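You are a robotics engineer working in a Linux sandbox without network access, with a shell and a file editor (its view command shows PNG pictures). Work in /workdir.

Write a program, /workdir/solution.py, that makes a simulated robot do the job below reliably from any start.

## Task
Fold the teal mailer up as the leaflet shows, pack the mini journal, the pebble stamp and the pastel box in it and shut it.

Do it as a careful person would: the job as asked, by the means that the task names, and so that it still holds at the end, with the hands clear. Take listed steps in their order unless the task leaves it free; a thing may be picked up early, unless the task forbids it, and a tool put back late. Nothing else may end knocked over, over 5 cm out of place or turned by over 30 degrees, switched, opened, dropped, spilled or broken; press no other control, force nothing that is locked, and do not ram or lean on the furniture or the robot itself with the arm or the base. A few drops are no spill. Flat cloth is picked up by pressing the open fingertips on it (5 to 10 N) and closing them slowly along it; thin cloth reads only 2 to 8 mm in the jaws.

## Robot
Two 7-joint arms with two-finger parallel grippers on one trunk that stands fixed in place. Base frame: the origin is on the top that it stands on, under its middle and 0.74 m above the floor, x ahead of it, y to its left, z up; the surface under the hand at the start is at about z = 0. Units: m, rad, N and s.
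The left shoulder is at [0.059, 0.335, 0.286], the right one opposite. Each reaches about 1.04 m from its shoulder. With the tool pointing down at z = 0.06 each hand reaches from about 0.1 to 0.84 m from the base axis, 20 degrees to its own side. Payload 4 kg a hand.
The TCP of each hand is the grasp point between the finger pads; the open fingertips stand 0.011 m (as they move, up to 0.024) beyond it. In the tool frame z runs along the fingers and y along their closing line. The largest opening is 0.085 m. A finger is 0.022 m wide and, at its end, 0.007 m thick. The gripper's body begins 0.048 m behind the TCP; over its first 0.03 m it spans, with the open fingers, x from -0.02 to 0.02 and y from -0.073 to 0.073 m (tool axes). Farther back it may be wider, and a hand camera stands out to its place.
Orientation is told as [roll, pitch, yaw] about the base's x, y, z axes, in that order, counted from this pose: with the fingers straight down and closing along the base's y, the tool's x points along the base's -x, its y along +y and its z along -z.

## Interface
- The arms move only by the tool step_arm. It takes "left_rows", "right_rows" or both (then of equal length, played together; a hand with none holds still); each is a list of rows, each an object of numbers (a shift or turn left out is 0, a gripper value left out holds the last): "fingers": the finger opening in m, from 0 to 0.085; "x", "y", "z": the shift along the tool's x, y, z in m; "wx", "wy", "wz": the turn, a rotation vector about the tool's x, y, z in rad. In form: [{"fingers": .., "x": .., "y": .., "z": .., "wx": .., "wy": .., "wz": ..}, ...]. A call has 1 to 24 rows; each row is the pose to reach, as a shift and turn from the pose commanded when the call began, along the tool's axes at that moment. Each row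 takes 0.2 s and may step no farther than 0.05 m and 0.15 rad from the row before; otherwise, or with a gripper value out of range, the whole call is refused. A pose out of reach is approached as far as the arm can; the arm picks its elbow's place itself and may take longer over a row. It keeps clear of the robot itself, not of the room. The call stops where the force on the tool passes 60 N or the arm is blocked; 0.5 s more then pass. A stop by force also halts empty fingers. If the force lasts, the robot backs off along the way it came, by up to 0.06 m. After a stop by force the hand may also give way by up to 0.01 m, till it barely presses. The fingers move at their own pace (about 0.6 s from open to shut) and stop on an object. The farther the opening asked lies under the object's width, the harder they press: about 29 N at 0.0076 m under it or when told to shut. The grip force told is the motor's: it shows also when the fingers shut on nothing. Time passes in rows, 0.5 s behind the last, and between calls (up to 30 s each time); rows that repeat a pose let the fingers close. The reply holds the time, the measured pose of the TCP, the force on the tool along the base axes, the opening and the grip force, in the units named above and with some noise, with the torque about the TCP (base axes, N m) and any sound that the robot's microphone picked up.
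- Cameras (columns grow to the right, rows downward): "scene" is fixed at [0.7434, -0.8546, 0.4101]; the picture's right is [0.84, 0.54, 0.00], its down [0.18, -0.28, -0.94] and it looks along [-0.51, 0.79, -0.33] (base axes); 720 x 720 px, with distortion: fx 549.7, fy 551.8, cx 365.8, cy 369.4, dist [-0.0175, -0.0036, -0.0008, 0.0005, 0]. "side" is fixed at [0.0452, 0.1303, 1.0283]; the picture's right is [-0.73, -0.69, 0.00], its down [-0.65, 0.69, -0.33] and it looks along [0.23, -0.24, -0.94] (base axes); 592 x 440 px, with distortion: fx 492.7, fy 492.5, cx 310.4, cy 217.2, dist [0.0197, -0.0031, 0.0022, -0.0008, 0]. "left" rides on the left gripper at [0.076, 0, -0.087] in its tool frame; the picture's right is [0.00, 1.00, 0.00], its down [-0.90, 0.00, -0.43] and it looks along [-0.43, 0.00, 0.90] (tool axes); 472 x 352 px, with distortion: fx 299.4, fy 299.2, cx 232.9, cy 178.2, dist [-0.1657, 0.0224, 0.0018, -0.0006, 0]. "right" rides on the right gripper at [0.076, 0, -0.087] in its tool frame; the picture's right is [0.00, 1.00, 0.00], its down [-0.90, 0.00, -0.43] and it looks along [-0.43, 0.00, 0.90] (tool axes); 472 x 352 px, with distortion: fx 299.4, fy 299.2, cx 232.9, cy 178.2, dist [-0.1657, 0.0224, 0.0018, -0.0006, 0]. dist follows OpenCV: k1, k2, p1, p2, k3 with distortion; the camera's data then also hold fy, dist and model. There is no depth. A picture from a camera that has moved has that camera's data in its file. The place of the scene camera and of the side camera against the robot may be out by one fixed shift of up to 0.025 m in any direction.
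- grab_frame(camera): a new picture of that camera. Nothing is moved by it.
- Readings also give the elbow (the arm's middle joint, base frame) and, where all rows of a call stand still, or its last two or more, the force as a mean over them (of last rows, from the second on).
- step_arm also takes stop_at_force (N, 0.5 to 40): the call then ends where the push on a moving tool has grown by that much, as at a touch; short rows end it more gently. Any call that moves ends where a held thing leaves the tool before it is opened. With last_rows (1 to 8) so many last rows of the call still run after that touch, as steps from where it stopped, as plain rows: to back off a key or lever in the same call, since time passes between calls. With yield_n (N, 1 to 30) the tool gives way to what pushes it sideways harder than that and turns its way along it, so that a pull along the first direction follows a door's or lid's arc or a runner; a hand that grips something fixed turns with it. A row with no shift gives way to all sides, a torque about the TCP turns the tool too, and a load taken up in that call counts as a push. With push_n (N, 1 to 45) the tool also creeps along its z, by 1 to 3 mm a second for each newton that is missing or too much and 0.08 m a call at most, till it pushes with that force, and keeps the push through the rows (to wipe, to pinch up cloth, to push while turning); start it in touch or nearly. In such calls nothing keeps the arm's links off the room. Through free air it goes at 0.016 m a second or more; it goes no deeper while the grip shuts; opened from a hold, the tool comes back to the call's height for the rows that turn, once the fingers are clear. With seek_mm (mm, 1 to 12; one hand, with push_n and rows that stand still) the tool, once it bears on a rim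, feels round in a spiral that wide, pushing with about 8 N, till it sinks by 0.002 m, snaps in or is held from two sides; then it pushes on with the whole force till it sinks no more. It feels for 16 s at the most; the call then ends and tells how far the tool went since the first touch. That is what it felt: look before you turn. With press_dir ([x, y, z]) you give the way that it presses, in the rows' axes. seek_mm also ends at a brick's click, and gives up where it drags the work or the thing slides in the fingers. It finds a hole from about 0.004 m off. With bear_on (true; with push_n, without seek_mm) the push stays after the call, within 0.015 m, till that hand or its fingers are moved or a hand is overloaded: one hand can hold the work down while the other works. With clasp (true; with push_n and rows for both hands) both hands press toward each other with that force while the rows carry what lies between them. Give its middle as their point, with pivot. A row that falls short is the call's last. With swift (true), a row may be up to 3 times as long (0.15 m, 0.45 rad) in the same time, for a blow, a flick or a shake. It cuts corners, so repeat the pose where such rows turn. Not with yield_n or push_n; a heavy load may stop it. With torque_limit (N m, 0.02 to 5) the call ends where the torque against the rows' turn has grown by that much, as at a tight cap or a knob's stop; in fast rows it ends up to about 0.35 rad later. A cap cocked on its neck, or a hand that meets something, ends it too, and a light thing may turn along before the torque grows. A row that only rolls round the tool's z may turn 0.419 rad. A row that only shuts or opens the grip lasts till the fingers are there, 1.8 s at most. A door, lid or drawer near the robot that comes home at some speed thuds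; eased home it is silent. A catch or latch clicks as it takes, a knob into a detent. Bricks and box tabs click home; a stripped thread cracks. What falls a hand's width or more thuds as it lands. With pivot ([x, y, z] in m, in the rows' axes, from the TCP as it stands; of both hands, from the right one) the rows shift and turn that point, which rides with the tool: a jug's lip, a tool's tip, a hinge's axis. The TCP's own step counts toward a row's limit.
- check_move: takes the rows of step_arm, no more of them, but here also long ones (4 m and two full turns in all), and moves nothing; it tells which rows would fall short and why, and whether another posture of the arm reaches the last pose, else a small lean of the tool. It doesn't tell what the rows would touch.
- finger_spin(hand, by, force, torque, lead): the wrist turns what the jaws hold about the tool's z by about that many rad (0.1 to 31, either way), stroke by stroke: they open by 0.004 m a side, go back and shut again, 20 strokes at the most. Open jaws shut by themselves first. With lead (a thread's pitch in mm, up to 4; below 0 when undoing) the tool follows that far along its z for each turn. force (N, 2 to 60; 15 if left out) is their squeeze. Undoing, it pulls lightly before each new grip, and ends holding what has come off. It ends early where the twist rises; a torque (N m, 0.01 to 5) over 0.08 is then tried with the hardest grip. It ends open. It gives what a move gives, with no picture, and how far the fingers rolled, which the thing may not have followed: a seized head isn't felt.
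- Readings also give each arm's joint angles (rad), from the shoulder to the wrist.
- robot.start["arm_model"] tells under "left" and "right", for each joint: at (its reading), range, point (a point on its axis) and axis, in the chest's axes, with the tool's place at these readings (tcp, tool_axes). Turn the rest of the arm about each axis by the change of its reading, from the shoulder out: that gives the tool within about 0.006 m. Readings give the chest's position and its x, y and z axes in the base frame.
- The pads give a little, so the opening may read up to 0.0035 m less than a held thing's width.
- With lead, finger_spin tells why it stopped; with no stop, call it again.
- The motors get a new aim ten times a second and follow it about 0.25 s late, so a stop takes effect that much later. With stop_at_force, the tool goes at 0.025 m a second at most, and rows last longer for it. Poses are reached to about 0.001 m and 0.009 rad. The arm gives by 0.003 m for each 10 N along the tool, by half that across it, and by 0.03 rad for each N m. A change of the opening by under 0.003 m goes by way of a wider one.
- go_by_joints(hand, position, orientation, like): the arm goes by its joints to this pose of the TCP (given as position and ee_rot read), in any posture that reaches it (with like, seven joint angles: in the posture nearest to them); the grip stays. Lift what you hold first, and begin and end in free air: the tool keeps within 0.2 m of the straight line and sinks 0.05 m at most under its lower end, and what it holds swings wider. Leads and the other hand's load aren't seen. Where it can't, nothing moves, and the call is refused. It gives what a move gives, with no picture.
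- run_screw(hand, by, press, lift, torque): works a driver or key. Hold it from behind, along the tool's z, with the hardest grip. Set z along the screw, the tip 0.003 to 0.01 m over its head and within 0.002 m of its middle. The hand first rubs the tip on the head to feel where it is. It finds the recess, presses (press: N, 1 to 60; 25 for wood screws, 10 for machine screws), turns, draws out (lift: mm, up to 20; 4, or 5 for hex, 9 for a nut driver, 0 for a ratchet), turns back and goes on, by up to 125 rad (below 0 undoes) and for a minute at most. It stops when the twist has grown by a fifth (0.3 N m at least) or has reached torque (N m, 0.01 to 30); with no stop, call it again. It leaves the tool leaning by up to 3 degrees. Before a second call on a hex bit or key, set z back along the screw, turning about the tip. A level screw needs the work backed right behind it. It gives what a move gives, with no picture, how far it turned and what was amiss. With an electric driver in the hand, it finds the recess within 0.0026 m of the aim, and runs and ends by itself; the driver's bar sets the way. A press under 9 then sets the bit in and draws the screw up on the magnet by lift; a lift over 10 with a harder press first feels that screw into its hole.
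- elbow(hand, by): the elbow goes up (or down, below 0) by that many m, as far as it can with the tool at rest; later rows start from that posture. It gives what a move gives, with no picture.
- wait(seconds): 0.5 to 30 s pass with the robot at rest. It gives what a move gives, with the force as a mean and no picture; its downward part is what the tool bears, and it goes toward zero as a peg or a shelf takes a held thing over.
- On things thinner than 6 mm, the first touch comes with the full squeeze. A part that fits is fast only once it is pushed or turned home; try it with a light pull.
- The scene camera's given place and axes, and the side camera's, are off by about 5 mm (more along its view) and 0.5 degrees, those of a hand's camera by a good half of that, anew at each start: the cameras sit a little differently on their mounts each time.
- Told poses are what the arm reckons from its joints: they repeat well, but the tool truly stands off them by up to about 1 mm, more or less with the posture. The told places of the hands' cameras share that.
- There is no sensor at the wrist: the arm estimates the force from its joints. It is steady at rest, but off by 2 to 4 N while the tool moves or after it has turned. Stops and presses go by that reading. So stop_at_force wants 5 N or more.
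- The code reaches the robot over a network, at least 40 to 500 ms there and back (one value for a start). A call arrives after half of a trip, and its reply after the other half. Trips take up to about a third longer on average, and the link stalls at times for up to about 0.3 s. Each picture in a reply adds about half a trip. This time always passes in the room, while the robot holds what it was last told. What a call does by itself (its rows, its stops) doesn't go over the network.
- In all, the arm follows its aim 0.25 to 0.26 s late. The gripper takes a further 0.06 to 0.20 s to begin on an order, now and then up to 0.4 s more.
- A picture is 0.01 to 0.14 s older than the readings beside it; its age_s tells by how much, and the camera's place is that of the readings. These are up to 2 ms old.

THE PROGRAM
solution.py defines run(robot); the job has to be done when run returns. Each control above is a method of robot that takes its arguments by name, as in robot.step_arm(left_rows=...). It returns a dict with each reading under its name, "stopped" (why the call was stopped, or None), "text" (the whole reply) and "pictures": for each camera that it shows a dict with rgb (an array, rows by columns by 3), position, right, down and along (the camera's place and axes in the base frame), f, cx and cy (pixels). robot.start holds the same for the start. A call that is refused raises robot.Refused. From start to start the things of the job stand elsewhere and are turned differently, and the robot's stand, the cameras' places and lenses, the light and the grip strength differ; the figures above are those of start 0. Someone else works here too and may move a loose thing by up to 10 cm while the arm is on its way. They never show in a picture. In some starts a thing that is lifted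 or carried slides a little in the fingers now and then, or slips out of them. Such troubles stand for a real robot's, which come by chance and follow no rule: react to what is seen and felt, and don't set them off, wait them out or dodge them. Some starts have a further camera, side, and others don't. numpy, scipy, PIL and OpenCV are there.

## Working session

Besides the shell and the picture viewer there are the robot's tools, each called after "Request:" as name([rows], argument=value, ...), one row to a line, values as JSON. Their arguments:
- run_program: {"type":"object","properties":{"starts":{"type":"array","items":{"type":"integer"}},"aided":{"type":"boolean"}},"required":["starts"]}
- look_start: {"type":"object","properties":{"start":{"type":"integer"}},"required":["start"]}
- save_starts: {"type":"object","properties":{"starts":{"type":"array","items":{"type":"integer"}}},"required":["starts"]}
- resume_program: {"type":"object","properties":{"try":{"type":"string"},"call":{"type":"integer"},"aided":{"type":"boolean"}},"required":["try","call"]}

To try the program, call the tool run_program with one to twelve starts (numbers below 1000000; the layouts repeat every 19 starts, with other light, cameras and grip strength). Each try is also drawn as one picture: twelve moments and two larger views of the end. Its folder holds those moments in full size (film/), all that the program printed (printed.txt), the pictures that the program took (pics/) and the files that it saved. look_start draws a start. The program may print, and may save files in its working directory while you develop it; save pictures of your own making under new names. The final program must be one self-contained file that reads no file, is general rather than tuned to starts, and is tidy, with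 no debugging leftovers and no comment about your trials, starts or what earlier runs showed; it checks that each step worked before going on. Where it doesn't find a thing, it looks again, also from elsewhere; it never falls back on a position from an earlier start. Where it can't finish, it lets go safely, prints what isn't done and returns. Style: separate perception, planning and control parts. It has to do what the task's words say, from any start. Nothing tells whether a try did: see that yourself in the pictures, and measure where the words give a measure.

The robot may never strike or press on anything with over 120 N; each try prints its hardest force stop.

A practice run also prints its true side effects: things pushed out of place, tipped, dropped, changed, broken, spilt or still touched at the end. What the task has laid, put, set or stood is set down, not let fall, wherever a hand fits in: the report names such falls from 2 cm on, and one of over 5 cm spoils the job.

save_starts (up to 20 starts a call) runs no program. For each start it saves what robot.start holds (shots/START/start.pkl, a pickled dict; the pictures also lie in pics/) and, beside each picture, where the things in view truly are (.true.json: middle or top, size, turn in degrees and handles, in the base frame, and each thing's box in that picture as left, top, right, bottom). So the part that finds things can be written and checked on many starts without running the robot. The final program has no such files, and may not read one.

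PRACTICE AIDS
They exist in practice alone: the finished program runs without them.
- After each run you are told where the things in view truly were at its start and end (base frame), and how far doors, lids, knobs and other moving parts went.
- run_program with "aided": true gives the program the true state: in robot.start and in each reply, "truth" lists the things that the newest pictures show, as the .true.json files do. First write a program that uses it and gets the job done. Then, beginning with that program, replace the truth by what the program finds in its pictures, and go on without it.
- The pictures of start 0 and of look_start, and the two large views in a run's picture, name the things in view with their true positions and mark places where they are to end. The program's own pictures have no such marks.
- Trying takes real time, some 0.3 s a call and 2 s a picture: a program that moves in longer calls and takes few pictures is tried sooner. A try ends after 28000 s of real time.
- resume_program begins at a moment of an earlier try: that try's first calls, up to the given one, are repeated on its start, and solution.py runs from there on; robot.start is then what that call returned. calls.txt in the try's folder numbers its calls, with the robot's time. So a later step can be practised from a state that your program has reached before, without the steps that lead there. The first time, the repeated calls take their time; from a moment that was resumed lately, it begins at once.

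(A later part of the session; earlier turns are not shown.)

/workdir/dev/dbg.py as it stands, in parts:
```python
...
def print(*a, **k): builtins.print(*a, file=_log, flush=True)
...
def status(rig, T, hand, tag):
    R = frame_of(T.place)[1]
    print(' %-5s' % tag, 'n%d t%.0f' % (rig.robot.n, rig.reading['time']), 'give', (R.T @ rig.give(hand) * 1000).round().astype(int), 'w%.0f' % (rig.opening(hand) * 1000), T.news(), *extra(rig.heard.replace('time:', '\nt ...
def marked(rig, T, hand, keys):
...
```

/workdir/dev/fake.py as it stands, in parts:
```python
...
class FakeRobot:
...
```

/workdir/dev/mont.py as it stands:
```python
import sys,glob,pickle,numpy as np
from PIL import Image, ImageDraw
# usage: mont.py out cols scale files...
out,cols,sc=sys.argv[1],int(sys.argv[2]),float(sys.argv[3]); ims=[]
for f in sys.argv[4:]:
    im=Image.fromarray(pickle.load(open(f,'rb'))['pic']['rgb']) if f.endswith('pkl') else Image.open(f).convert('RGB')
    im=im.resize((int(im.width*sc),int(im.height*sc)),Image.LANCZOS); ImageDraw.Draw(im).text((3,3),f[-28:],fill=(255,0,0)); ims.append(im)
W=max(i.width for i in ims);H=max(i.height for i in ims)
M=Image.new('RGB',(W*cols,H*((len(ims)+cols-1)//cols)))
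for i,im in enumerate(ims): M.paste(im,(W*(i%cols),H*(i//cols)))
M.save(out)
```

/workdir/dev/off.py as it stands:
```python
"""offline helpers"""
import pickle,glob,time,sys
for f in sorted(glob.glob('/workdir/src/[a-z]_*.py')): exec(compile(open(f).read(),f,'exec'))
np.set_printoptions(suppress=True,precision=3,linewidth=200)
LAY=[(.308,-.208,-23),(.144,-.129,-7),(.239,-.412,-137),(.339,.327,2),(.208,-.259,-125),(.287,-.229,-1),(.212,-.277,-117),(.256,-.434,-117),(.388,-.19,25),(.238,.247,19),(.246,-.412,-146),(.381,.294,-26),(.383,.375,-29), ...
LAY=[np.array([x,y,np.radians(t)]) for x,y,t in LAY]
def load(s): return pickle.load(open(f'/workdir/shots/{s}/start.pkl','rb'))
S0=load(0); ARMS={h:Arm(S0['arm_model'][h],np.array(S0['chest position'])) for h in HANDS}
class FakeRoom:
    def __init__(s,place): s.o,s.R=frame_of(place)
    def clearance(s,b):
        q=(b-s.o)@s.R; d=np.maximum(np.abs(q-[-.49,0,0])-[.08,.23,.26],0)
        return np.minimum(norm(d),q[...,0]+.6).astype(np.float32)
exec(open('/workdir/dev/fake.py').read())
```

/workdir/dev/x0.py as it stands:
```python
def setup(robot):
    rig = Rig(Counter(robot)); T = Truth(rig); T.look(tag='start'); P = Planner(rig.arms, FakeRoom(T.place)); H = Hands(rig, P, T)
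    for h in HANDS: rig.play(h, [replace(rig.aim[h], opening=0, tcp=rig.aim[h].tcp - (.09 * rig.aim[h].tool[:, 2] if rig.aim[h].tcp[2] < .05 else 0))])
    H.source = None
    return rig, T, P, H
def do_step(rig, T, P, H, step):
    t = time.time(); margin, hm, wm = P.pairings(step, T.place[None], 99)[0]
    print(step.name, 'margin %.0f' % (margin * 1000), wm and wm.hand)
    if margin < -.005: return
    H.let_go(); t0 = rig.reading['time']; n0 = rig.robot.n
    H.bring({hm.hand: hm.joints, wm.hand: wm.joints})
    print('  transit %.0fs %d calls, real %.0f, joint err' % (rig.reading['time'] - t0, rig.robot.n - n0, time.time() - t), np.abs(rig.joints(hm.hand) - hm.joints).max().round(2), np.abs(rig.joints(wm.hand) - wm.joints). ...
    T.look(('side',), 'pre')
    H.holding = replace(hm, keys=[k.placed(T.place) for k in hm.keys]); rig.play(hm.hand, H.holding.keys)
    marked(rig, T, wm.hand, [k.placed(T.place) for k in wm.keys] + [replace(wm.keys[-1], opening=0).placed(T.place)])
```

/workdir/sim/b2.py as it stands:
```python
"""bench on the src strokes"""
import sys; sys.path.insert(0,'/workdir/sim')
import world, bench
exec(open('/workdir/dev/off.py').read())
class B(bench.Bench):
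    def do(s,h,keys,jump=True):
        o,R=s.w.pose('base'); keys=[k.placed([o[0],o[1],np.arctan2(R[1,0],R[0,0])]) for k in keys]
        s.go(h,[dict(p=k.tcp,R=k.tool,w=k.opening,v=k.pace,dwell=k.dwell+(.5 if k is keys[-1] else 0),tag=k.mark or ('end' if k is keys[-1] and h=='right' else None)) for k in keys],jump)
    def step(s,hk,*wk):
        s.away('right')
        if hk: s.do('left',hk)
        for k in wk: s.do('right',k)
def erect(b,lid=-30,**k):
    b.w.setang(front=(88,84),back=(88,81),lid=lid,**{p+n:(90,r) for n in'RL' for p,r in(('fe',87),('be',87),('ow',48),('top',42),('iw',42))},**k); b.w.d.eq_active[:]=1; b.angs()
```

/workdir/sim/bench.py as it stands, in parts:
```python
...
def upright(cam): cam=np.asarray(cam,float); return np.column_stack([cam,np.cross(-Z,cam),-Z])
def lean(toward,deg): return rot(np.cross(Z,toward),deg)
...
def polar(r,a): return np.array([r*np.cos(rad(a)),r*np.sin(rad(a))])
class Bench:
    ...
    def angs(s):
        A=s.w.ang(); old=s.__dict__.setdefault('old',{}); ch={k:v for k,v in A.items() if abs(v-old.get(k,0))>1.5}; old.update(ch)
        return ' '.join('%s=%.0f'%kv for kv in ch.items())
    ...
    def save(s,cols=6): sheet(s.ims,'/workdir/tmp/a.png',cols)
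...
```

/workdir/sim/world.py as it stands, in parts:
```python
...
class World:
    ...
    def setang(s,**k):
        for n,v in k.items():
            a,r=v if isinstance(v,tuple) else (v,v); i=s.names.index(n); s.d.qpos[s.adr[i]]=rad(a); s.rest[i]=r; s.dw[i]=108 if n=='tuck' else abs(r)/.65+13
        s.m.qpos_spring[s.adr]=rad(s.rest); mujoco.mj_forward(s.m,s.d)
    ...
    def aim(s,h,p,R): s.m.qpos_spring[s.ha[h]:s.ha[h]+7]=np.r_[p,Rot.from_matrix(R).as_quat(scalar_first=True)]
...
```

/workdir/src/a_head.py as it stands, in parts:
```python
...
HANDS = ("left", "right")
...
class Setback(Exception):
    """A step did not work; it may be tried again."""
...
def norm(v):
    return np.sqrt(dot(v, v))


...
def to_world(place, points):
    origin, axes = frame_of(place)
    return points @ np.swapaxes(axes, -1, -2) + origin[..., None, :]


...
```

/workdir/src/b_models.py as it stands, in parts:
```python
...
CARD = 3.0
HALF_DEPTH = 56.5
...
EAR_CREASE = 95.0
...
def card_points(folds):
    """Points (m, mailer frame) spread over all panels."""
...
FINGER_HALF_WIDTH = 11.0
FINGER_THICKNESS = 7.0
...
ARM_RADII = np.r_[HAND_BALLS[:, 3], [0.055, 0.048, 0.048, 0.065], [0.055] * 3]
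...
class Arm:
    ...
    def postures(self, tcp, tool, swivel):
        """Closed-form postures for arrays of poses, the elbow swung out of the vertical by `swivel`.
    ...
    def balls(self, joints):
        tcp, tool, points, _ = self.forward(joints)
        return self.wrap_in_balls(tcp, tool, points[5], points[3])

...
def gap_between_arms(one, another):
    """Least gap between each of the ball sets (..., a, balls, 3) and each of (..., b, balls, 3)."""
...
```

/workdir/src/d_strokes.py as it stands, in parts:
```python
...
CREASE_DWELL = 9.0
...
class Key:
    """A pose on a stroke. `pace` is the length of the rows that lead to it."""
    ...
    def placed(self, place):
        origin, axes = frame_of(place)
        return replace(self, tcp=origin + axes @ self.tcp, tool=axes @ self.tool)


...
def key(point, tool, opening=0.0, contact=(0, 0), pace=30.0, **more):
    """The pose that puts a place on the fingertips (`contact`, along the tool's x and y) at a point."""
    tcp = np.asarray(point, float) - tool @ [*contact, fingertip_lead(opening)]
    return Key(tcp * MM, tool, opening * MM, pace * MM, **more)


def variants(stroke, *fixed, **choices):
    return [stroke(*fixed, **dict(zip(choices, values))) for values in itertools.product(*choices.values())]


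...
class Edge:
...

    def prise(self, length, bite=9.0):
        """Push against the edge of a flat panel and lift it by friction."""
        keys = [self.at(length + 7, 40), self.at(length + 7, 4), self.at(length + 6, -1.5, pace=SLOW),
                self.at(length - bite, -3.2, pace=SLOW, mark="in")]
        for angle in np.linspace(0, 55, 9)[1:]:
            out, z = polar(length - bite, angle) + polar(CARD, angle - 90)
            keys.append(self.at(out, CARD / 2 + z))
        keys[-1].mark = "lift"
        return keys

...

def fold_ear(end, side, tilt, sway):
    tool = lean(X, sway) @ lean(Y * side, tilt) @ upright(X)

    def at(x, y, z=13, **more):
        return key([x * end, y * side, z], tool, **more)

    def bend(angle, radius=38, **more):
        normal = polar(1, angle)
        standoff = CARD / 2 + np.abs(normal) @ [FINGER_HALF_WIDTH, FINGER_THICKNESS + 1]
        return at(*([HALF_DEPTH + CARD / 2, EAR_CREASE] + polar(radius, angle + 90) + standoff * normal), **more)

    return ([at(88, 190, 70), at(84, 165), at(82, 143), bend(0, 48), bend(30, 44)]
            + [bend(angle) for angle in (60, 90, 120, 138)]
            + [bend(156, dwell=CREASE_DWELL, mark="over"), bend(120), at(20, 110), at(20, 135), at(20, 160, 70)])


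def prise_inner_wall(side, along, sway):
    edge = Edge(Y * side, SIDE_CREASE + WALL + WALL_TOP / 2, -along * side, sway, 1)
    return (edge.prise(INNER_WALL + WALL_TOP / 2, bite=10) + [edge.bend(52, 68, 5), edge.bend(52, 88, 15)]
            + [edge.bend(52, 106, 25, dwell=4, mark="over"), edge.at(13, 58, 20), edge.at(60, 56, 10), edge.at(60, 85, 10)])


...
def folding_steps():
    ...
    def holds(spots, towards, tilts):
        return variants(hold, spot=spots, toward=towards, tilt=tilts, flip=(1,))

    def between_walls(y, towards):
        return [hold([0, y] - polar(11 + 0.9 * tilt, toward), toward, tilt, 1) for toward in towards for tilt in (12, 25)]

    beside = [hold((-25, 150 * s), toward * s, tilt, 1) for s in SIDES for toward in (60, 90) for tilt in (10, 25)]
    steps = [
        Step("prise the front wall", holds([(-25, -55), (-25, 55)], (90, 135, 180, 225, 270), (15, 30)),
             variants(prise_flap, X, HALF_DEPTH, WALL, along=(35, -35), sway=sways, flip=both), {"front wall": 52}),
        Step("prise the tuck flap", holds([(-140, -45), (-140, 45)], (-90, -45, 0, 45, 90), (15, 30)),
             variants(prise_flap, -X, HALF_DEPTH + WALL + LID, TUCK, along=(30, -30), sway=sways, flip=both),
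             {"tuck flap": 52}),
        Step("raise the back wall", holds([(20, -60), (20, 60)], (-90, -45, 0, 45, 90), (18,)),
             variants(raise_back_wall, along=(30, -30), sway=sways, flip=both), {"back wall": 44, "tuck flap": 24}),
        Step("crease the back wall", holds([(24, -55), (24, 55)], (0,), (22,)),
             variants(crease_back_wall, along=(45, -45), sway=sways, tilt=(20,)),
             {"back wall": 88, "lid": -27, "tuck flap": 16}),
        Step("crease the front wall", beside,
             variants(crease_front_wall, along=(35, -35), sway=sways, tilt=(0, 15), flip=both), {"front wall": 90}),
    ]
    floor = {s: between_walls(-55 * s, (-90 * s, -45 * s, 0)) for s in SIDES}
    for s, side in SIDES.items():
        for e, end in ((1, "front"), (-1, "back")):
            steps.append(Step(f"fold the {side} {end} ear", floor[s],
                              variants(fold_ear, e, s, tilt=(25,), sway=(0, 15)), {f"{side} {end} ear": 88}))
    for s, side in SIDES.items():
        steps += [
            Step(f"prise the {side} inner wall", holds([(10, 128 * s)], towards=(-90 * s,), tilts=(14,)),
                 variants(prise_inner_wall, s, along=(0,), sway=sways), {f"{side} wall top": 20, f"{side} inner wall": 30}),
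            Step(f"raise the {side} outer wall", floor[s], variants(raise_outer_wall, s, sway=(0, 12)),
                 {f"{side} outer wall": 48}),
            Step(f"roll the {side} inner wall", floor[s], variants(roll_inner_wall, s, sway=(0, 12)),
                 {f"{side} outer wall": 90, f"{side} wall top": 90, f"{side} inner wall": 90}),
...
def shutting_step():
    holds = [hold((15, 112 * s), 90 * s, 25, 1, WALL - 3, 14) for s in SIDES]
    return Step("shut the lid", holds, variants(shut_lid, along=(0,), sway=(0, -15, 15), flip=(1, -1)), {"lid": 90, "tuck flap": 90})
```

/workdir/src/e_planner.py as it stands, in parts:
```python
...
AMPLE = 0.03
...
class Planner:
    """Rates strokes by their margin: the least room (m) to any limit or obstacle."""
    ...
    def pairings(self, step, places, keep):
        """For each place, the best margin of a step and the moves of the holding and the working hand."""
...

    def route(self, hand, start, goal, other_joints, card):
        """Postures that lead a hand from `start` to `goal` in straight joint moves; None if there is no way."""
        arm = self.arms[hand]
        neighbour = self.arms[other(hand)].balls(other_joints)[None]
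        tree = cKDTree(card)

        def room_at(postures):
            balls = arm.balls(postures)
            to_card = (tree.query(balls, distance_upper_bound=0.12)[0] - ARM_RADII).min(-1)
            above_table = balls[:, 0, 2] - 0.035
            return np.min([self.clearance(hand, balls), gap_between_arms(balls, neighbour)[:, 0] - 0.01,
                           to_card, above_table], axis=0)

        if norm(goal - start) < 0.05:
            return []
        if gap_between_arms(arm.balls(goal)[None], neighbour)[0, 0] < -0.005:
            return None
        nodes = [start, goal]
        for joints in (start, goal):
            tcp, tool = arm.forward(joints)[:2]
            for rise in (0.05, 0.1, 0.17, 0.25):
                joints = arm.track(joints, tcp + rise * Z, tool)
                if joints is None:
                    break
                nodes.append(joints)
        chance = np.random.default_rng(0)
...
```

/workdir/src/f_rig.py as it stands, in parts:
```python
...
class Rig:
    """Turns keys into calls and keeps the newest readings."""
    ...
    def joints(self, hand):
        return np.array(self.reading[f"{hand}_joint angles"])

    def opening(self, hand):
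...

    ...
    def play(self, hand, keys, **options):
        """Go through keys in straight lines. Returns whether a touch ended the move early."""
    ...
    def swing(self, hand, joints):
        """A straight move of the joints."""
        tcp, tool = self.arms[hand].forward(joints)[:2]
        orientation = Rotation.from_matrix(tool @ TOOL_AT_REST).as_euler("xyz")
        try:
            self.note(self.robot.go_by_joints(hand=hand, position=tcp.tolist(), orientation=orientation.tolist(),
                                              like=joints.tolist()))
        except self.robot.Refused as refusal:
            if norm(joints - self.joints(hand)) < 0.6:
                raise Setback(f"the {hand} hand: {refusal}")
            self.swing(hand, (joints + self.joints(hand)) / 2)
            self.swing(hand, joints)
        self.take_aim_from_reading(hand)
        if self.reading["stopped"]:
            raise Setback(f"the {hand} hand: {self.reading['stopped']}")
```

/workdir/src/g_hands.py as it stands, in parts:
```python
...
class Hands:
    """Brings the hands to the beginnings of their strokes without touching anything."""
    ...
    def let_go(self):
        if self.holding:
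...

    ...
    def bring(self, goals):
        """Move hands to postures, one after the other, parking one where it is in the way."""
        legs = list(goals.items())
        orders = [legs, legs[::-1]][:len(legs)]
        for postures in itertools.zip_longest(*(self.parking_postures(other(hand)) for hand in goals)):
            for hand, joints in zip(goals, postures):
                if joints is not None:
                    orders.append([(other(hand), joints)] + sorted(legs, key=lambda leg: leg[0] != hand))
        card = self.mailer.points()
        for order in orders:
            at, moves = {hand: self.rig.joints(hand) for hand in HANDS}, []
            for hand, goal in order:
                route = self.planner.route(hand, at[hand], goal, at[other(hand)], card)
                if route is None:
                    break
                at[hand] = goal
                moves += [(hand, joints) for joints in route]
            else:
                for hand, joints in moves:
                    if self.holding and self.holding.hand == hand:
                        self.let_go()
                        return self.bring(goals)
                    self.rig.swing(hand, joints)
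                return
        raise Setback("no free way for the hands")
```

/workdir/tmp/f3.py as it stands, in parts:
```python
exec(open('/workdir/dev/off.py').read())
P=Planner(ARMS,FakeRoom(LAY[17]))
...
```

```bash
cd /workdir && cat > dev/x1.py <<'EOF'
def run(robot):
    rig, T, P, H = setup(robot)
    try:
        S = folding_steps()
        for step in S[:3] + S[5:11] + S[12:14]:
            for v in step.strokes:
                for k in v: k.mark = None
        for step in (S + [shutting_step()] if T.place[1] > 0 else S[:5] + S[7:9] + S[12:15]):
            do_step(rig, T, P, H, step)
            if step.name.startswith('roll') and any(abs(T.folds[k] - v) > 8 for k, v in step.leaves.items()): break
    except Exception: print(traceback.format_exc()[-300:])
    H.let_go()
EOF
dev/mk dev/x0.py dev/x1.py
```

```text
(no output)
```

Request:
run_program(starts=[14,17], aided=true)

```text
start 14: the program ran to its end; ended at 192 s after 89 calls; force stops 0; side effects: none; picture: runs/015_start14/film.png
truly, at the start (base frame, m): teal mailer middle [0.456, 0.138, 0.002], turned 48.0 degrees; mini journal middle [0.784, 0.46, 0.015], turned -111.0 degrees; teal mailer inside top [0.453, 0.141, 0.003], turned 48.0 degrees; pebble stamp middle [0.687, 0.502, 0.016], turned -120.0 degrees; pastel box middle [0.599, 0.546, 0.015], turned -112.0 degrees; leaflet middle [0.213, 0.62, 0.133], turned 44.0 degrees; teal mailer left outer wall middle [0.37, 0.041, 0.002], turned to -0.0 degrees (shut 90.0, open 0.0); teal mailer left wall top middle [0.347, 0.015, 0.002], turned to 0.0 degrees (shut 90.0, open 0.0); teal mailer left back ear middle [0.312, 0.106, 0.002], turned to 0.0 degrees (shut 90.0, open 0.0); teal mailer left inner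 wall middle [0.324, -0.011, 0.002], turned to 0.0 degrees (shut 90.0, open 0.0); teal mailer left front ear middle [0.441, -0.009, 0.002], turned to -0.0 degrees (shut 90.0, open 0.0); teal mailer back wall middle [0.39, 0.197, 0.002], turned to -0.0 degrees (shut 90.0, open 0.0); teal mailer front wall middle [0.522, 0.08, 0.002], turned to 0.0 degrees (shut 90.0, open 0.0); teal mailer right lid wing middle [0.399, 0.337, 0.002], turned to 0.0 degrees (shut 90.0, open 0.0); teal mailer left lid wing middle [0.252, 0.172, 0.002], turned to 0.0 degrees (shut 90.0, open 0.0); teal mailer lid middle [0.326, 0.254, 0.002], turned to -0.0 degrees (shut 90.0, open 0.0)
truly, at the end (base frame, m): teal mailer middle [0.459, 0.145, 0.002], turned 51.0 degrees; mini journal middle [0.784, 0.46, 0.015], turned -111.0 degrees; teal mailer inside top [0.456, 0.147, 0.003], turned 51.0 degrees; pebble stamp middle [0.687, 0.502, 0.016], turned -120.0 degrees; pastel box middle [0.599, 0.546, 0.015], turned -112.0 degrees; teal mailer right lid wing middle [0.459, 0.285, 0.111], turned to 18.5 degrees (shut 90.0, open 0.0); teal mailer right back ear middle [0.473, 0.279, 0.032], turned to -43.6 degrees (shut 90.0, open 0.0); teal mailer left lid wing middle [0.317, 0.118, 0.106], turned to 0.7 degrees (shut 90.0, open 0.0); teal mailer right front ear middle [0.585, 0.19, 0.033], turned to -36.3 degrees (shut 90.0, open 0.0); teal mailer right outer wall middle [0.541, 0.246, 0.002], turned to 0.0 degrees (shut 90.0, open 0.0); teal mailer lid middle [0.386, 0.204, 0.106], turned to -41.3 degrees (shut 90.0, open 0.0); teal mailer back wall middle [0.415, 0.181, 0.033], turned to 89.8 degrees (shut 90.0, open 0.0); teal mailer right wall top middle [0.563, 0.273, 0.002], turned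 to -0.0 degrees (shut 90.0, open 0.0); teal mailer front wall middle [0.501, 0.111, 0.033], turned to 94.0 degrees (shut 90.0, open 0.0); teal mailer left back ear middle [0.33, 0.104, 0.032], turned to -43.6 degrees (shut 90.0, open 0.0); teal mailer left front ear middle [0.44, 0.012, 0.033], turned to -36.0 degrees (shut 90.0, open 0.0)
truly, parts that move: teal mailer left outer wall turns from 90 (shut) to 0 (open) degrees: -0 at the start, -0.2 to 1.9 on the way, 0.9 at the end; teal mailer left wall top turns from 90 (shut) to 0 (open) degrees: 0 at the start, 0 to 1.9 on the way, 1.2 at the end; teal mailer left back ear turns from 90 (shut) to 0 (open) degrees: 0 at the start, -77.2 to 0.4 on the way, -43.6 at the end; teal mailer left inner wall turns from 90 (shut) to 0 (open) degrees: 0 at the start, 0 to 0 on the way, -0 at the end; teal mailer left front ear turns from 90 (shut) to 0 (open) degrees: -0 at the start, -70.4 to -0 on the way, -36 at the end; teal mailer back wall turns from 90 (shut) to 0 (open) degrees: -0 at the start, -0.1 to 160.7 on the way, 89.8 at the end; teal mailer front wall turns from 90 (shut) to 0 (open) degrees: 0 at the start, 0 to 160.3 on the way, 94 at the end; teal mailer right lid wing turns from 90 (shut) to 0 (open) degrees: 0 at the start, 0 to 18.5 on the way, 18.5 at the end

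start 17: the program ran to its end; ended at 109 s after 42 calls; force stops 1, the hardest at 60 N; side effects: swap box flap is still touched; picture: runs/015_start17/film.png
truly, at the start (base frame, m): teal mailer middle [0.345, -0.194, 0.002], turned 85.0 degrees; mini journal middle [0.374, 0.113, 0.015], turned -161.0 degrees; teal mailer inside top [0.341, -0.193, 0.003], turned 85.0 degrees; pebble stamp middle [0.345, 0.215, 0.016], turned -170.0 degrees; pastel box middle [0.323, 0.311, 0.015], turned -162.0 degrees; teal mailer right front ear middle [0.441, -0.081, 0.002], turned to -0.0 degrees (shut 90.0, open 0.0); narrow walnut board middle [0.349, 0.206, 0.003], turned -165.0 degrees; teal mailer front wall middle [0.432, -0.201, 0.002], turned to 0.0 degrees (shut 90.0, open 0.0); teal mailer right outer wall middle [0.356, -0.064, 0.002], turned to -0.0 degrees (shut 90.0, open 0.0); teal mailer right wall top middle [0.359, -0.029, 0.002], turned to 0.0 degrees (shut 90.0, open 0.0); teal mailer right inner wall middle [0.361, 0.005, 0.002], turned to 0.0 degrees (shut 90.0, open 0.0); teal mailer right back ear middle [0.268, -0.067, 0.002], turned to 0.0 degrees (shut 90.0, open 0.0); teal mailer left front ear middle [0.422, -0.32, 0.002], turned to -0.0 degrees (shut 90.0, open 0.0); teal mailer back wall middle [0.257, -0.187, 0.002], turned to -0.0 degrees (shut 90.0, open 0.0); teal mailer left outer wall middle [0.334, -0.323, 0.002], turned to -0.0 degrees (shut 90.0, open 0.0); teal mailer left wall top middle [0.331, -0.358, 0.002], turned to 0.0 degrees (shut 90.0, open 0.0)
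truly, at the end (base frame, m): teal mailer middle [0.374, -0.199, 0.003], turned 83.0 degrees; mini journal middle [0.374, 0.113, 0.015], turned -161.0 degrees; teal mailer inside top [0.369, -0.199, 0.004], turned 83.0 degrees; pebble stamp middle [0.345, 0.215, 0.016], turned -170.0 degrees; pastel box middle [0.323, 0.311, 0.015], turned -162.0 degrees; teal mailer tuck flap middle [0.158, -0.173, 0.118], turned to 23.5 degrees (shut 90.0, open 0.0); teal mailer lid middle [0.219, -0.18, 0.065], turned to -0.3 degrees (shut 90.0, open 0.0); teal mailer right lid wing middle [0.232, -0.071, 0.066], turned to 0.4 degrees (shut 90.0, open 0.0); teal mailer front wall middle [0.46, -0.21, 0.007], turned to 2.7 degrees (shut 90.0, open 0.0); teal mailer left front ear middle [0.445, -0.329, 0.007], turned to 0.3 degrees (shut 90.0, open 0.0); teal mailer left outer wall middle [0.358, -0.328, 0.003], turned to 0.4 degrees (shut 90.0, open 0.0); teal mailer back wall middle [0.291, -0.189, 0.019], turned to 34.4 degrees (shut 90.0, open 0.0); teal mailer left lid wing middle [0.205, -0.29, 0.066], turned to 0.9 degrees (shut 90.0, open 0.0); teal mailer left wall top middle [0.354, -0.363, 0.004], turned to -0.1 degrees (shut 90.0, open 0.0); teal mailer left back ear middle [0.278, -0.308, 0.018], turned to 0.7 degrees (shut 90.0, open 0.0); teal mailer right back ear middle [0.307, -0.07, 0.018], turned to 0.1 degrees (shut 90.0, open 0.0)
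truly, parts that move: teal mailer right front ear turns from 90 (shut) to 0 (open) degrees: -0 at the start, -0 to -0 on the way, 0 at the end; teal mailer front wall turns from 90 (shut) to 0 (open) degrees: 0 at the start, 0 to 2.7 on the way, 2.7 at the end; teal mailer right outer wall turns from 90 (shut) to 0 (open) degrees: -0 at the start, -0 to 0.1 on the way, 0.1 at the end; teal mailer right wall top turns from 90 (shut) to 0 (open) degrees: 0 at the start, 0 to 0 on the way, -0 at the end; teal mailer right inner wall turns from 90 (shut) to 0 (open) degrees: 0 at the start, 0 to 0 on the way, -0 at the end; teal mailer right back ear turns from 90 (shut) to 0 (open) degrees: 0 at the start, 0 to 0.1 on the way, 0.1 at the end; teal mailer left front ear turns from 90 (shut) to 0 (open) degrees: -0 at the start, -0 to 0.4 on the way, 0.3 at the end; teal mailer back wall turns from 90 (shut) to 0 (open) degrees: -0 at the start, -0.1 to 95 on the way, 34.4 at the end
```

```bash
cd /workdir && dev/lg 2; ls runs/015_start14 | tr '\n' ' '
```

```text
23:54:29
== runs/015_start14
prise the front wall margin 31 right
 transit 23s 3 calls, real 28, joint err 0.03 0.02
 end n13 t36 give [-1 0 0] w0 front=54 BOX 456 138 -41.6
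prise the tuck flap margin 19 left
 transit 6s 2 calls, real 11, joint err 0.0 0.02
 end n22 t53 give [ 0 -1 1] w0 tuck=51 BOX 458 135 -42.6
raise the back wall margin 31 left
 transit 7s 2 calls, real 12, joint err 0.01 0.03
 end n33 t81 give [0 0 0] w0 back=48 tuck=20 BOX 459 139 -42.1
crease the back wall margin 31 left
 transit 8s 3 calls, real 13, joint err 0.0 0.03
 half n42 t98 give [ 0 1 14] w0 lbe=-28 back=148 lid=-53 rbe=-28
 over n46 t108 give [ 5 1 16] w0 lbe=-77 back=161 lid=-70 rbe=-77
 end n49 t112 give [0 0 0] w0 lbe=-44 back=91 lid=-34 tuck=17
crease the front wall margin 31 right
 transit 11s 3 calls, real 15, joint err 0.03 0.0
 half n58 t130 give [ 4 0 13] w0 lwt=2 lfe=-9 front=142 rfe=-8
 over n62 t140 give [-3 1 8] w0 lfe=-70 front=160 rfe=-70
 end n65 t143 give [ 0 -1 0] w0 lfe=-36 front=94 rfe=-36
fold the right front ear margin 31 left
 transit 7s 3 calls, real 10, joint err 0.03 0.02
 end n76 t168 give [-1 0 0] w0 BOX 461 140 -42.0
fold the right back ear margin 31 left
 transit 2s 1 calls, real 5, joint err 0.03 0.02
 end n85 t188 give [0 0 0] w0 rlw=18 rbe=-44 BOX 459 145 -39.1
fold the left front ear margin 30 right
ints)
 ~~~~~~~~~~~~~~^^^^^^^^^^^^^^
 File "solution.py", line 834, in swing
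 self.swing(hand, joints)
 ~~~~~~~~~~^^^^^^^^^^^^^^
 File "solution.py", line 832, in swing
 raise Setback(f"the {hand} hand: {refusal}")
<run_path>.Setback: the left hand: it found no way there; nothing moved

== runs/015_start17
prise the front wall margin 31 left
 transit 16s 2 calls, real 18, joint err 0.03 0.01
 end n12 t31 give [1 0 1] w0 front=2 BOX 345 -194 -4.6
prise the tuck flap margin 31 left
 transit 12s 4 calls, real 20, joint err 0.01 0.01
 end n23 t56 give [0 1 1] w0 tuck=53
raise the back wall margin 31 left
 transit 8s 2 calls, real 15, joint err 0.01 0.01
 end n34 t89 give [0 1 0] w0 back=45 tuck=21
crease the back wall margin 31 left
 transit 9s 3 calls, real 18, joint err 0.0 0.02
tion.py", line 813, in send
 raise Setback(f"the {hand} hand: {reply['stopped'] or 'out of reach'}")
<run_path>.Setback: the left hand: stopped in row 9 (right hand): the force on the tool passed its limit at 60 N (the readings are from after the stop); the commanded pose is now the measured one

calls.txt film film.png log.txt pics printed.txt sc000_start.jpg sc002_end.jpg sc004_end.jpg sc006_end.jpg sc008_half.jpg sc009_over.jpg sc010_end.jpg sc012_half.jpg sc013_over.jpg sc014_end.jpg sc016_end.jpg sc018_end.jpg si000_start.jpg si001_pre.jpg si002_end.jpg si003_pre.jpg si004_end.jpg si005_pre.jpg si006_end.jpg si007_pre.jpg si008_half.jpg si009_over.jpg si010_end.jpg si011_pre.jpg si012_half.jpg si013_over.jpg si014_end.jpg si015_pre.jpg si016_end.jpg si017_pre.jpg si018_end.jpg solution.py 
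```

```bash
cd /workdir && sed -n 3,13p runs/015_start17/calls.txt | cut -c1-330; echo; tail -7 runs/015_start14/calls.txt | cut -c1-400; python3 dev/mont.py tmp/m.png 4 1 runs/015_start17/si001* runs/015_start17/si002* runs/015_start14/si009* runs/015_start14/si013* runs/015_start14/si014* runs/015_start14/sc014* runs/015_start14/si018*  runs/015_start14/sc018*
```

```text
3 3.3 s step_arm
4 5.5 s step_arm
5 12.2 s go_by_joints
6 21.1 s go_by_joints
7 21.5 s grab_frame
8 23.9 s step_arm
9 29.6 s step_arm
10 31.3 s step_arm
11 31.6 s grab_frame
12 32.2 s grab_frame
13 34.5 s step_arm

81 177.0 s step_arm
82 185.6 s wait
83 187.6 s step_arm
84 187.7 s grab_frame
85 187.9 s grab_frame
86 189.7 s step_arm
87 191.6 s go_by_joints
```

View /workdir/tmp/m.png

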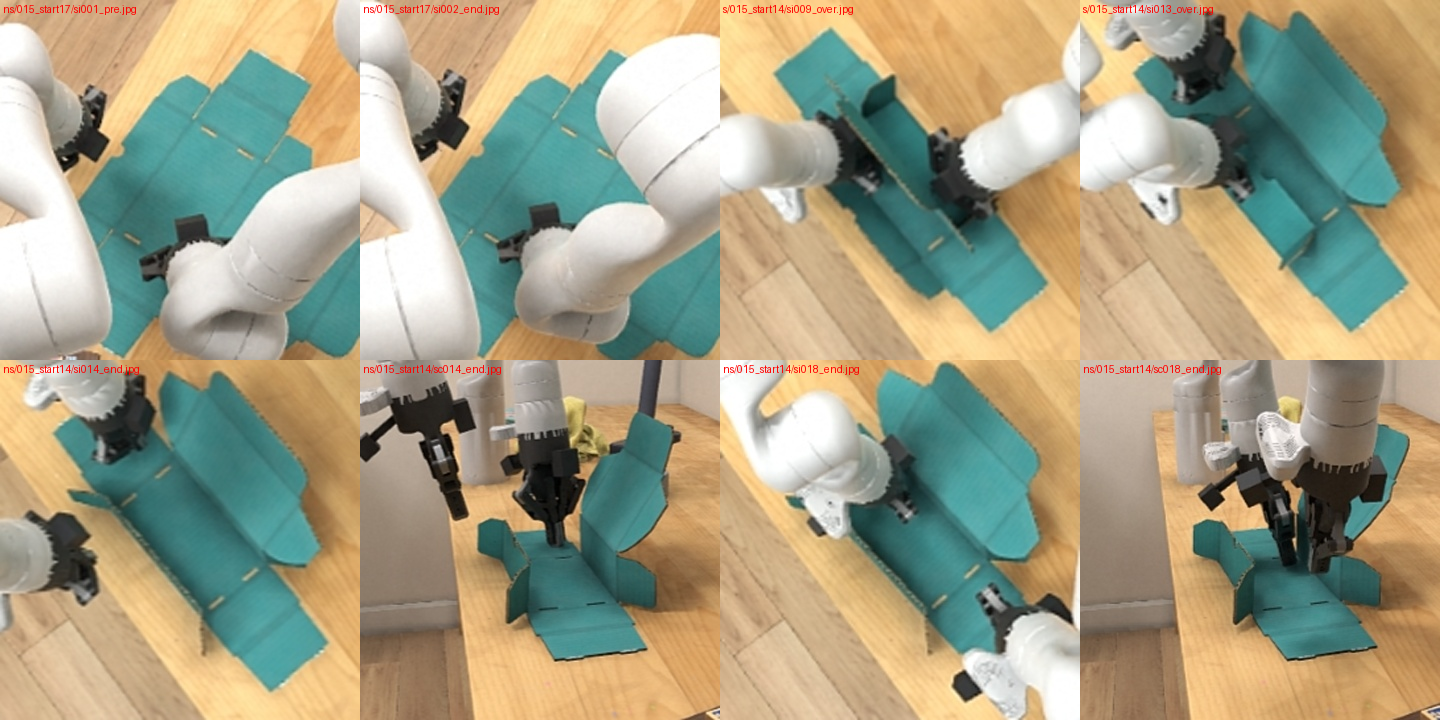

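```bash
cd /workdir && cat > tmp/f4.py <<'EOF'
exec(open('/workdir/dev/off.py').read())
S=folding_steps()
for pl in (np.array([.345,-.194,np.radians(-4.6)]),np.array([.456,.138,np.radians(-41.6)])):
    P=Planner(ARMS,FakeRoom(pl))
    for st in S[:2]:
        m,hm,wm=P.pairings(st,pl[None],99)[0]
        i=[k is wm.keys for k in st.strokes].index(True); j=[k is hm.keys for k in st.holds].index(True)
        print(m,wm.hand,list(itertools.product((35,-35),(0,-15,15),(1,-1)))[i],wm.joints,'hold',hm.keys[-1].tcp,hm.keys[-1].tool[:,2])
EOF
python3 tmp/f4.py; grep -A4 "prise" runs/012_start17/log.txt | head -30;  grep -B1 -A4 "prise" runs/013_start17/log.txt | head -30
```

```text
0.031241497706174848 left (35, 15, 1) [ 0.773  0.936 -0.     1.211 -0.27   0.844 -0.528] hold [-0.027  0.057  0.01 ] [ 0.354 -0.354 -0.866]
0.03074625350952148 left (-35, 0, -1) [ 1.603  0.682  0.     1.751 -0.     0.709 -1.523] hold [-0.137 -0.045  0.01 ] [-0.5    0.    -0.866]
0.031208673709630964 right (-35, 0, 1) [ 0.635  0.898  0.     1.26  -0.     0.983 -1.361] hold [-0.025 -0.058  0.01 ] [ 0.     0.5   -0.866]
0.018607035041804054 left (-35, -15, -1) [-0.362  0.433  0.     2.445 -0.249  0.51   1.32 ] hold [-0.144 -0.045  0.01 ] [-0.259  0.    -0.966]
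prise the tuck flap margin 31 left
  transit 13s 3 calls, real 18, joint err 0.02 0.02
 in    n30 t66 give [-9  0  3] w0 
 lift  n33 t70 give [-9  0  3] w0 tuck=54
 end   n36 t74 give [0 0 0] w0 
--
prise the right inner wall margin 30 left
  transit 10s 2 calls, real 13, joint err 0.01 0.03
 in    n111 t226 give [2 3 8] w0 rfe=84 front=87 rbe=85 back=76 BOX 342 -198 -0.6
 lift  n114 t229 give [0 0 1] w0 
 over  n117 t233 give [0 0 0] w0 
 end   n39 t211 give [1 0 0] w0 back=75 lbe=89
prise the left inner wall margin 27 right
  transit 9s 3 calls, real 19, joint err 0.03 0.03
 in    n46 t228 give [  0 -11   3] w0 
 lift  n48 t231 give [ 0 -7  4] w0 lwt=4 liw=50 BOX 352 -199 -5.5
 over  n51 t237 give [ 0 -1  1] w0 lwt=11 liw=98
```

```bash
cd /workdir && cat > tmp/f5.py <<'EOF'
exec(open('/workdir/dev/off.py').read())
class M:
    def __init__(s,p): s.place=p; s.folds={}
    def points(s): return to_world(s.place,card_points(s.folds))
rb=FakeRobot(14); rig=Rig(rb); m=M(np.array([.459,.145,np.radians(-39.1)])); P=Planner(rig.arms,FakeRoom(m.place)); H=Hands(rig,P,m)
def watch(s,kind):
    if kind=='swing' and i==7:
        B={h:s.arms[h].balls(s.q[h]) for h in HANDS}; D=norm(B['left'][:,None]-B['right'])-ARM_RADII[:,None]-ARM_RADII
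        print(s.cmd['left'][0],s.cmd['right'][0],gap_between_arms(B['left'][None],B['right'][None]),np.unravel_index(D.argmin(),D.shape))
rb.watch=watch
for i,step in enumerate(folding_steps()[:8]):
    margin,hm,wm=P.pairings(step,m.place[None],99)[0]
    H.let_go(); t0=rb.t; H.bring({hm.hand: hm.joints, wm.hand: wm.joints})
    H.holding = replace(hm, keys=[k.placed(m.place) for k in hm.keys]); rig.play(hm.hand, H.holding.keys)
    rig.play(wm.hand,[k.placed(m.place) for k in wm.keys]); m.folds.update(step.leaves)
EOF
python3 tmp/f5.py; python3 - <<'EOF'
from PIL import Image
im=Image.open('/workdir/runs/015_start14/film.png'); print(im.size); w,h=im.size
im.crop((0,h-w//2,w,h)).resize((900,450)).save('/workdir/tmp/m.png')
EOF
```

```text
[0.539 0.271 0.094] [0.417 0.108 0.117] [[0.118]] (np.int64(2), np.int64(3))
[0.527 0.253 0.097] [0.417 0.108 0.117] [[0.092]] (np.int64(2), np.int64(3))
[0.516 0.237 0.101] [0.417 0.108 0.117] [[0.068]] (np.int64(2), np.int64(3))
[0.506 0.222 0.105] [0.417 0.108 0.117] [[0.044]] (np.int64(2), np.int64(3))
[0.496 0.207 0.111] [0.417 0.108 0.117] [[0.021]] (np.int64(2), np.int64(3))
[0.487 0.192 0.117] [0.417 0.108 0.117] [[-0.001]] (np.int64(2), np.int64(3))
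[0.487 0.192 0.117] [0.401 0.088 0.103] [[0.015]] (np.int64(2), np.int64(3))
[0.487 0.192 0.117] [0.388 0.07  0.092] [[0.035]] (np.int64(2), np.int64(3))
[0.487 0.192 0.117] [0.376 0.054 0.084] [[0.058]] (np.int64(2), np.int64(3))
[0.487 0.192 0.117] [0.368 0.04  0.078] [[0.083]] (np.int64(2), np.int64(3))
[0.487 0.192 0.117] [0.363 0.027 0.073] [[0.105]] (np.int64(2), np.int64(3))
[0.487 0.192 0.117] [0.361 0.015 0.071] [[0.118]] (np.int64(2), np.int64(3))
[0.487 0.192 0.117] [0.362 0.004 0.069] [[0.13]] (np.int64(2), np.int64(3))
[0.487 0.192 0.117] [ 0.367 -0.007  0.069] [[0.141]] (np.int64(2), np.int64(3))
[0.487 0.192 0.117] [ 0.375 -0.018  0.071] [[0.152]] (np.int64(2), np.int64(3))
[0.487 0.192 0.117] [ 0.386 -0.032  0.074] [[0.164]] (np.int64(2), np.int64(3))
[0.487 0.192 0.117] [ 0.399 -0.047  0.078] [[0.179]] (np.int64(2), np.int64(3))
[0.487 0.192 0.117] [ 0.414 -0.065  0.084] [[0.196]] (np.int64(2), np.int64(3))
(1280, 1000)
```

View /workdir/tmp/m.png

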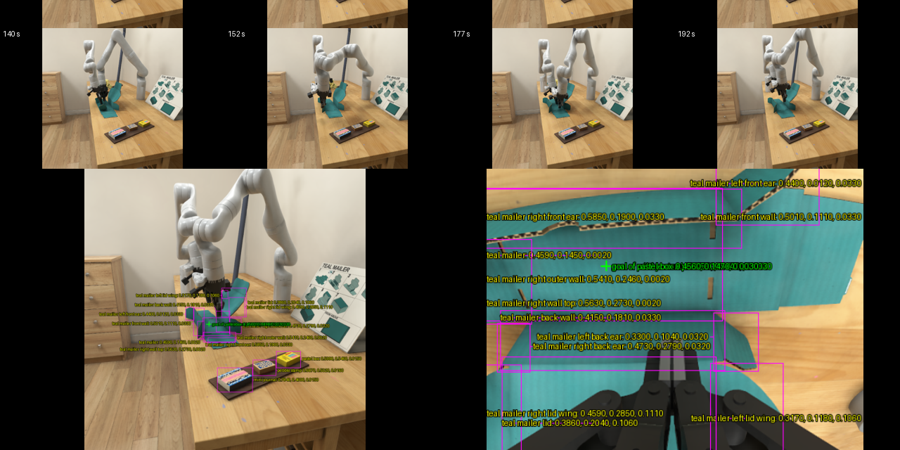

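```bash
cd /workdir && python3 - <<'EOF'
p='src/e_planner.py'; s=open(p).read()
s=s.replace('''        if gap_between_arms(arm.balls(goal)[None], neighbour)[0, 0] < -0.005:
            return None
''','')
s=s.replace('''    def route(self''','''    def gap(self, postures):
        return gap_between_arms(*(self.arms[hand].balls(postures[hand])[None] for hand in HANDS))[0, 0]

    def route(self''')
open(p,'w').write(s)
p='src/g_hands.py'; s=open(p).read()
s=s.replace('''        card = self.mailer.points()
        for order in orders:
            at, moves = {hand: self.rig.joints(hand) for hand in HANDS}, []
            for hand, goal in order:
''','''        card, now = self.mailer.points(), {hand: self.rig.joints(hand) for hand in HANDS}
        least_gap = min(AMPLE, self.planner.gap(now | goals))
        for order in orders:
            at, moves = dict(now), []
            for hand, goal in order:
                if self.planner.gap(at | {hand: goal}) < least_gap:
                    break
''')
open(p,'w').write(s)
p='src/f_rig.py'; s=open(p).read()
s=s.replace('''        except self.robot.Refused as refusal:
            if norm(joints - self.joints(hand)) < 0.6:
                raise Setback(f"the {hand} hand: {refusal}")
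            self.swing(hand, (joints + self.joints(hand)) / 2)
            self.swing(hand, joints)
''','''        except self.robot.Refused:
            if norm(joints - self.joints(hand)) < 0.5:
                self.play(hand, [Key(tcp, tool, self.aim[hand].opening)])
            else:
                self.swing(hand, (joints + self.joints(hand)) / 2)
                self.swing(hand, joints)
''')
open(p,'w').write(s)
p='src/d_strokes.py'; s=open(p).read()
a=s.index("def fold_ear"); b=s.index("def prise_inner_wall")
s=s[:a]+'''def fold_ear(end, side, tilt, sway):
    """Sweep an ear inwards from far out, since overbending its wall has splayed it."""
    def at(x, y, z=13, tilt=tilt, **more):
        return key([x * end, y * side, z], lean(X, sway) @ lean(Y * side, tilt) @ upright(X), **more)

    def bend(angle, radius=38, **more):
        normal = polar(1, angle)
        standoff = CARD / 2 + np.abs(normal) @ [FINGER_HALF_WIDTH, FINGER_THICKNESS + 1]
        return at(*([HALF_DEPTH + CARD / 2, EAR_CREASE] + polar(radius, angle + 90) + standoff * normal), **more)

    return ([at(122, 195, 75), at(122, 128), at(92, 132, mark="a"), bend(0, 44, mark="b"), bend(30, 44), bend(60, tilt=(tilt + 25) / 2, mark="c")]
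            + [bend(angle, tilt=25) for angle in (90, 120, 138)]
            + [bend(156, tilt=25, dwell=CREASE_DWELL, mark="over"), bend(120, tilt=25)]
            + [at(20, y, z, 25) for y, z in ((110, 13), (135, 13), (160, 70))])


'''+s[b:]
s=s.replace("variants(fold_ear, e, s, tilt=(25,)","variants(fold_ear, e, s, tilt=(25 if e > 0 else 38,)")
s=s.replace('''{"back wall": 88, "lid": -27, "tuck flap": 16}''','''{"back wall": 90, "lid": -34, "tuck flap": 17, "left back ear": -44, "right back ear": -44}''')
s=s.replace('''flip=both), {"front wall": 90}),''','''flip=both),
             {"front wall": 93, "left front ear": -36, "right front ear": -36}),''')
s=s.replace("bite=9.0","bite=13.0").replace("bite=10","bite=11")
open(p,'w').write(s)
p='dev/dbg.py'; s=open(p).read()
s=s.replace("'w%.0f' % (rig.opening(hand) * 1000),","'F', (R.T @ rig.reading[hand + '_force']).round().astype(int), 'w%.0f' % (rig.opening(hand) * 1000),")
open(p,'w').write(s)
EOF
cat > tmp/s6.py <<'EOF'
exec(open('/workdir/sim/b2.py').read())
b=B(at=(0,.12,.08),span=.3,cam=(60,35)); S=folding_steps(); b.w.setang(front=(94,96),back=(91,96),lid=-30,tuck=17,feR=-36,feL=-36,beR=-44,beL=-44); b.angs()
b.step(S[5].holds[0],fold_ear(1,1,25,0),fold_ear(-1,1,38,0));b.save(5)
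EOF
time python3 tmp/s6.py; python3 tmp/f1.py 14 17 5
```

```text
a      front=96 back=93 | F [-1.  0. -0.] | 
b      feR=-19 | F [-0.  1. -0.] | feR-rbpad:1
c      feR=34 | F [ 2. -0. -0.] | feR-rapad:2
over   front=87 feR=154 | F [-1.  1.  0.] | feR-rapad:1
end    front=92 feR=96 | F [0. 0. 0.] | 
a      beR=-40 | F [ 0.  0. -0.] | 
b      beR=-19 wingR=9 | F [-3.  0. -0.] | lacpl-lid:5 racpl-wingR:2 beR-rbpad:1
c      beR=35 wingR=0 | F [-1. -0. -1.] | beR-rapad:2
over   back=86 lid=-32 beR=139 wingR=13 | F [1. 2. 0.] box [-3. -5. -0.] 3 | beR-rapad:2
end    back=90 beR=85 | F [0. 0. 0.] | 
14 31(17s) 20(9s) 31(6s) 30(8s) 31(10s) 13(7s) 30(2s) 29(8s) 22(14s) 21(13s) 31(8s) 30(2s) 27(15s) 31(12s) 30(5s) 30(10s) 9(14s) 31(9s) 29(7s) t 500
17 31(11s) 30(12s) 30(7s) 30(8s) 31(10s) 31(7s) 30(3s) 31(10s) 29(2s) 27(17s) 31(14s) 31(2s) 26(10s) 31(8s) 31(2s) -66 -5 31(9s) 31(5s) t 421
5 31(11s) 28(12s) 14(10s) 30(7s) 31(10s) 31(5s) -6 31(9s) 30(2s) 26(9s) 31(9s) 31(2s) 26(8s) 30(7s) 30(2s) -62 15(8s) 31(11s) 13(11s) t 419
real	0m3.653s
user	0m3.569s
sys	0m0.095s
```

```bash
cd /workdir && cat > tmp/s6.py <<'EOF'
exec(open('/workdir/sim/b2.py').read())
for tilt in (38,48):
  b=B(at=(0,.12,.08),span=.3,cam=(100,25)); S=folding_steps(); b.w.setang(front=(94,96),back=(91,96),lid=-30,tuck=17,feR=90,feL=-36,beR=-44,beL=-44); b.angs()
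  K=fold_ear(-1,1,tilt,0)
  for i,k in enumerate(K): k.mark='k%d'%i
  b.step(S[5].holds[0],K[:12]);b.save(6)
EOF
time python3 tmp/s6.py
```

```text
k0     back=94 | F [ 0. -0. -0.] | 
k1      | F [-0. -1. -1.] | 
k2     beR=-40 | F [ 0.  0. -0.] | 
k3     beR=-19 wingR=9 | F [-3.  0. -0.] | lacpl-lid:5 racpl-wingR:2 beR-rbpad:1
k4     beR=5 wingR=-0 | F [-0. -1. -0.] | beR-rapad:3
k5     beR=35 | F [-1. -0. -1.] | beR-rapad:2
k6     beR=66 | F [-2.  1.  0.] | beR-rapad:2
k7     beR=87 wingR=2 | F [-5. 24.  4.] | base-beR:2 rBODY-wingR:20 beR-owR:2 beR-rafol:5
k8     beR=91 wingR=9 | F [-5. 30.  8.] box [-2. -3. -0.] 2 | base-beR:4 rBODY-wingR:24 beR-rafol:4
k9     back=87 lid=-32 beR=138 wingR=13 | F [1. 2. 0.] box [-4. -6. -0.] 3 | beR-rapad:2
k10    beR=121 | F [1. 1. 0.] | beR-rafol:1
k11    back=90 beR=85 | F [ 0.  0. -0.] | 
k0     back=94 | F [ 0. -0. -0.] | 
k1      | F [-0. -1. -1.] | 
k2     beR=-40 | F [ 0.  1. -0.] | beR-rbpad:3
k3     beR=-18 | F [-0.  1. -0.] | beR-rbpad:1
k4     beR=5 | F [-0. -1. -0.] | beR-rapad:1
k5     beR=43 | F [-2. -0. -0.] | beR-rapad:2
k6     beR=76 | F [-2.  2.  0.] | beR-rafol:2
k7     beR=88 wingR=2 | F [-5. 24.  4.] | base-beR:2 rBODY-wingR:20 beR-owR:2 beR-rafol:4
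k8     beR=92 wingR=8 | F [-5. 28.  7.] box [-2. -3. -0.] 2 | rBODY-wingR:23 beR-rafol:2
k9     back=86 lid=-33 beR=138 wingR=16 | F [1. 2. 1.] box [-4. -6. -0.] 3 | beR-rapad:2
k10    beR=121 | F [1. 1. 0.] | beR-rafol:1
k11    back=90 beR=85 | F [ 0.  0. -0.] | 
real	0m3.711s
user	0m3.842s
sys	0m0.053s
```

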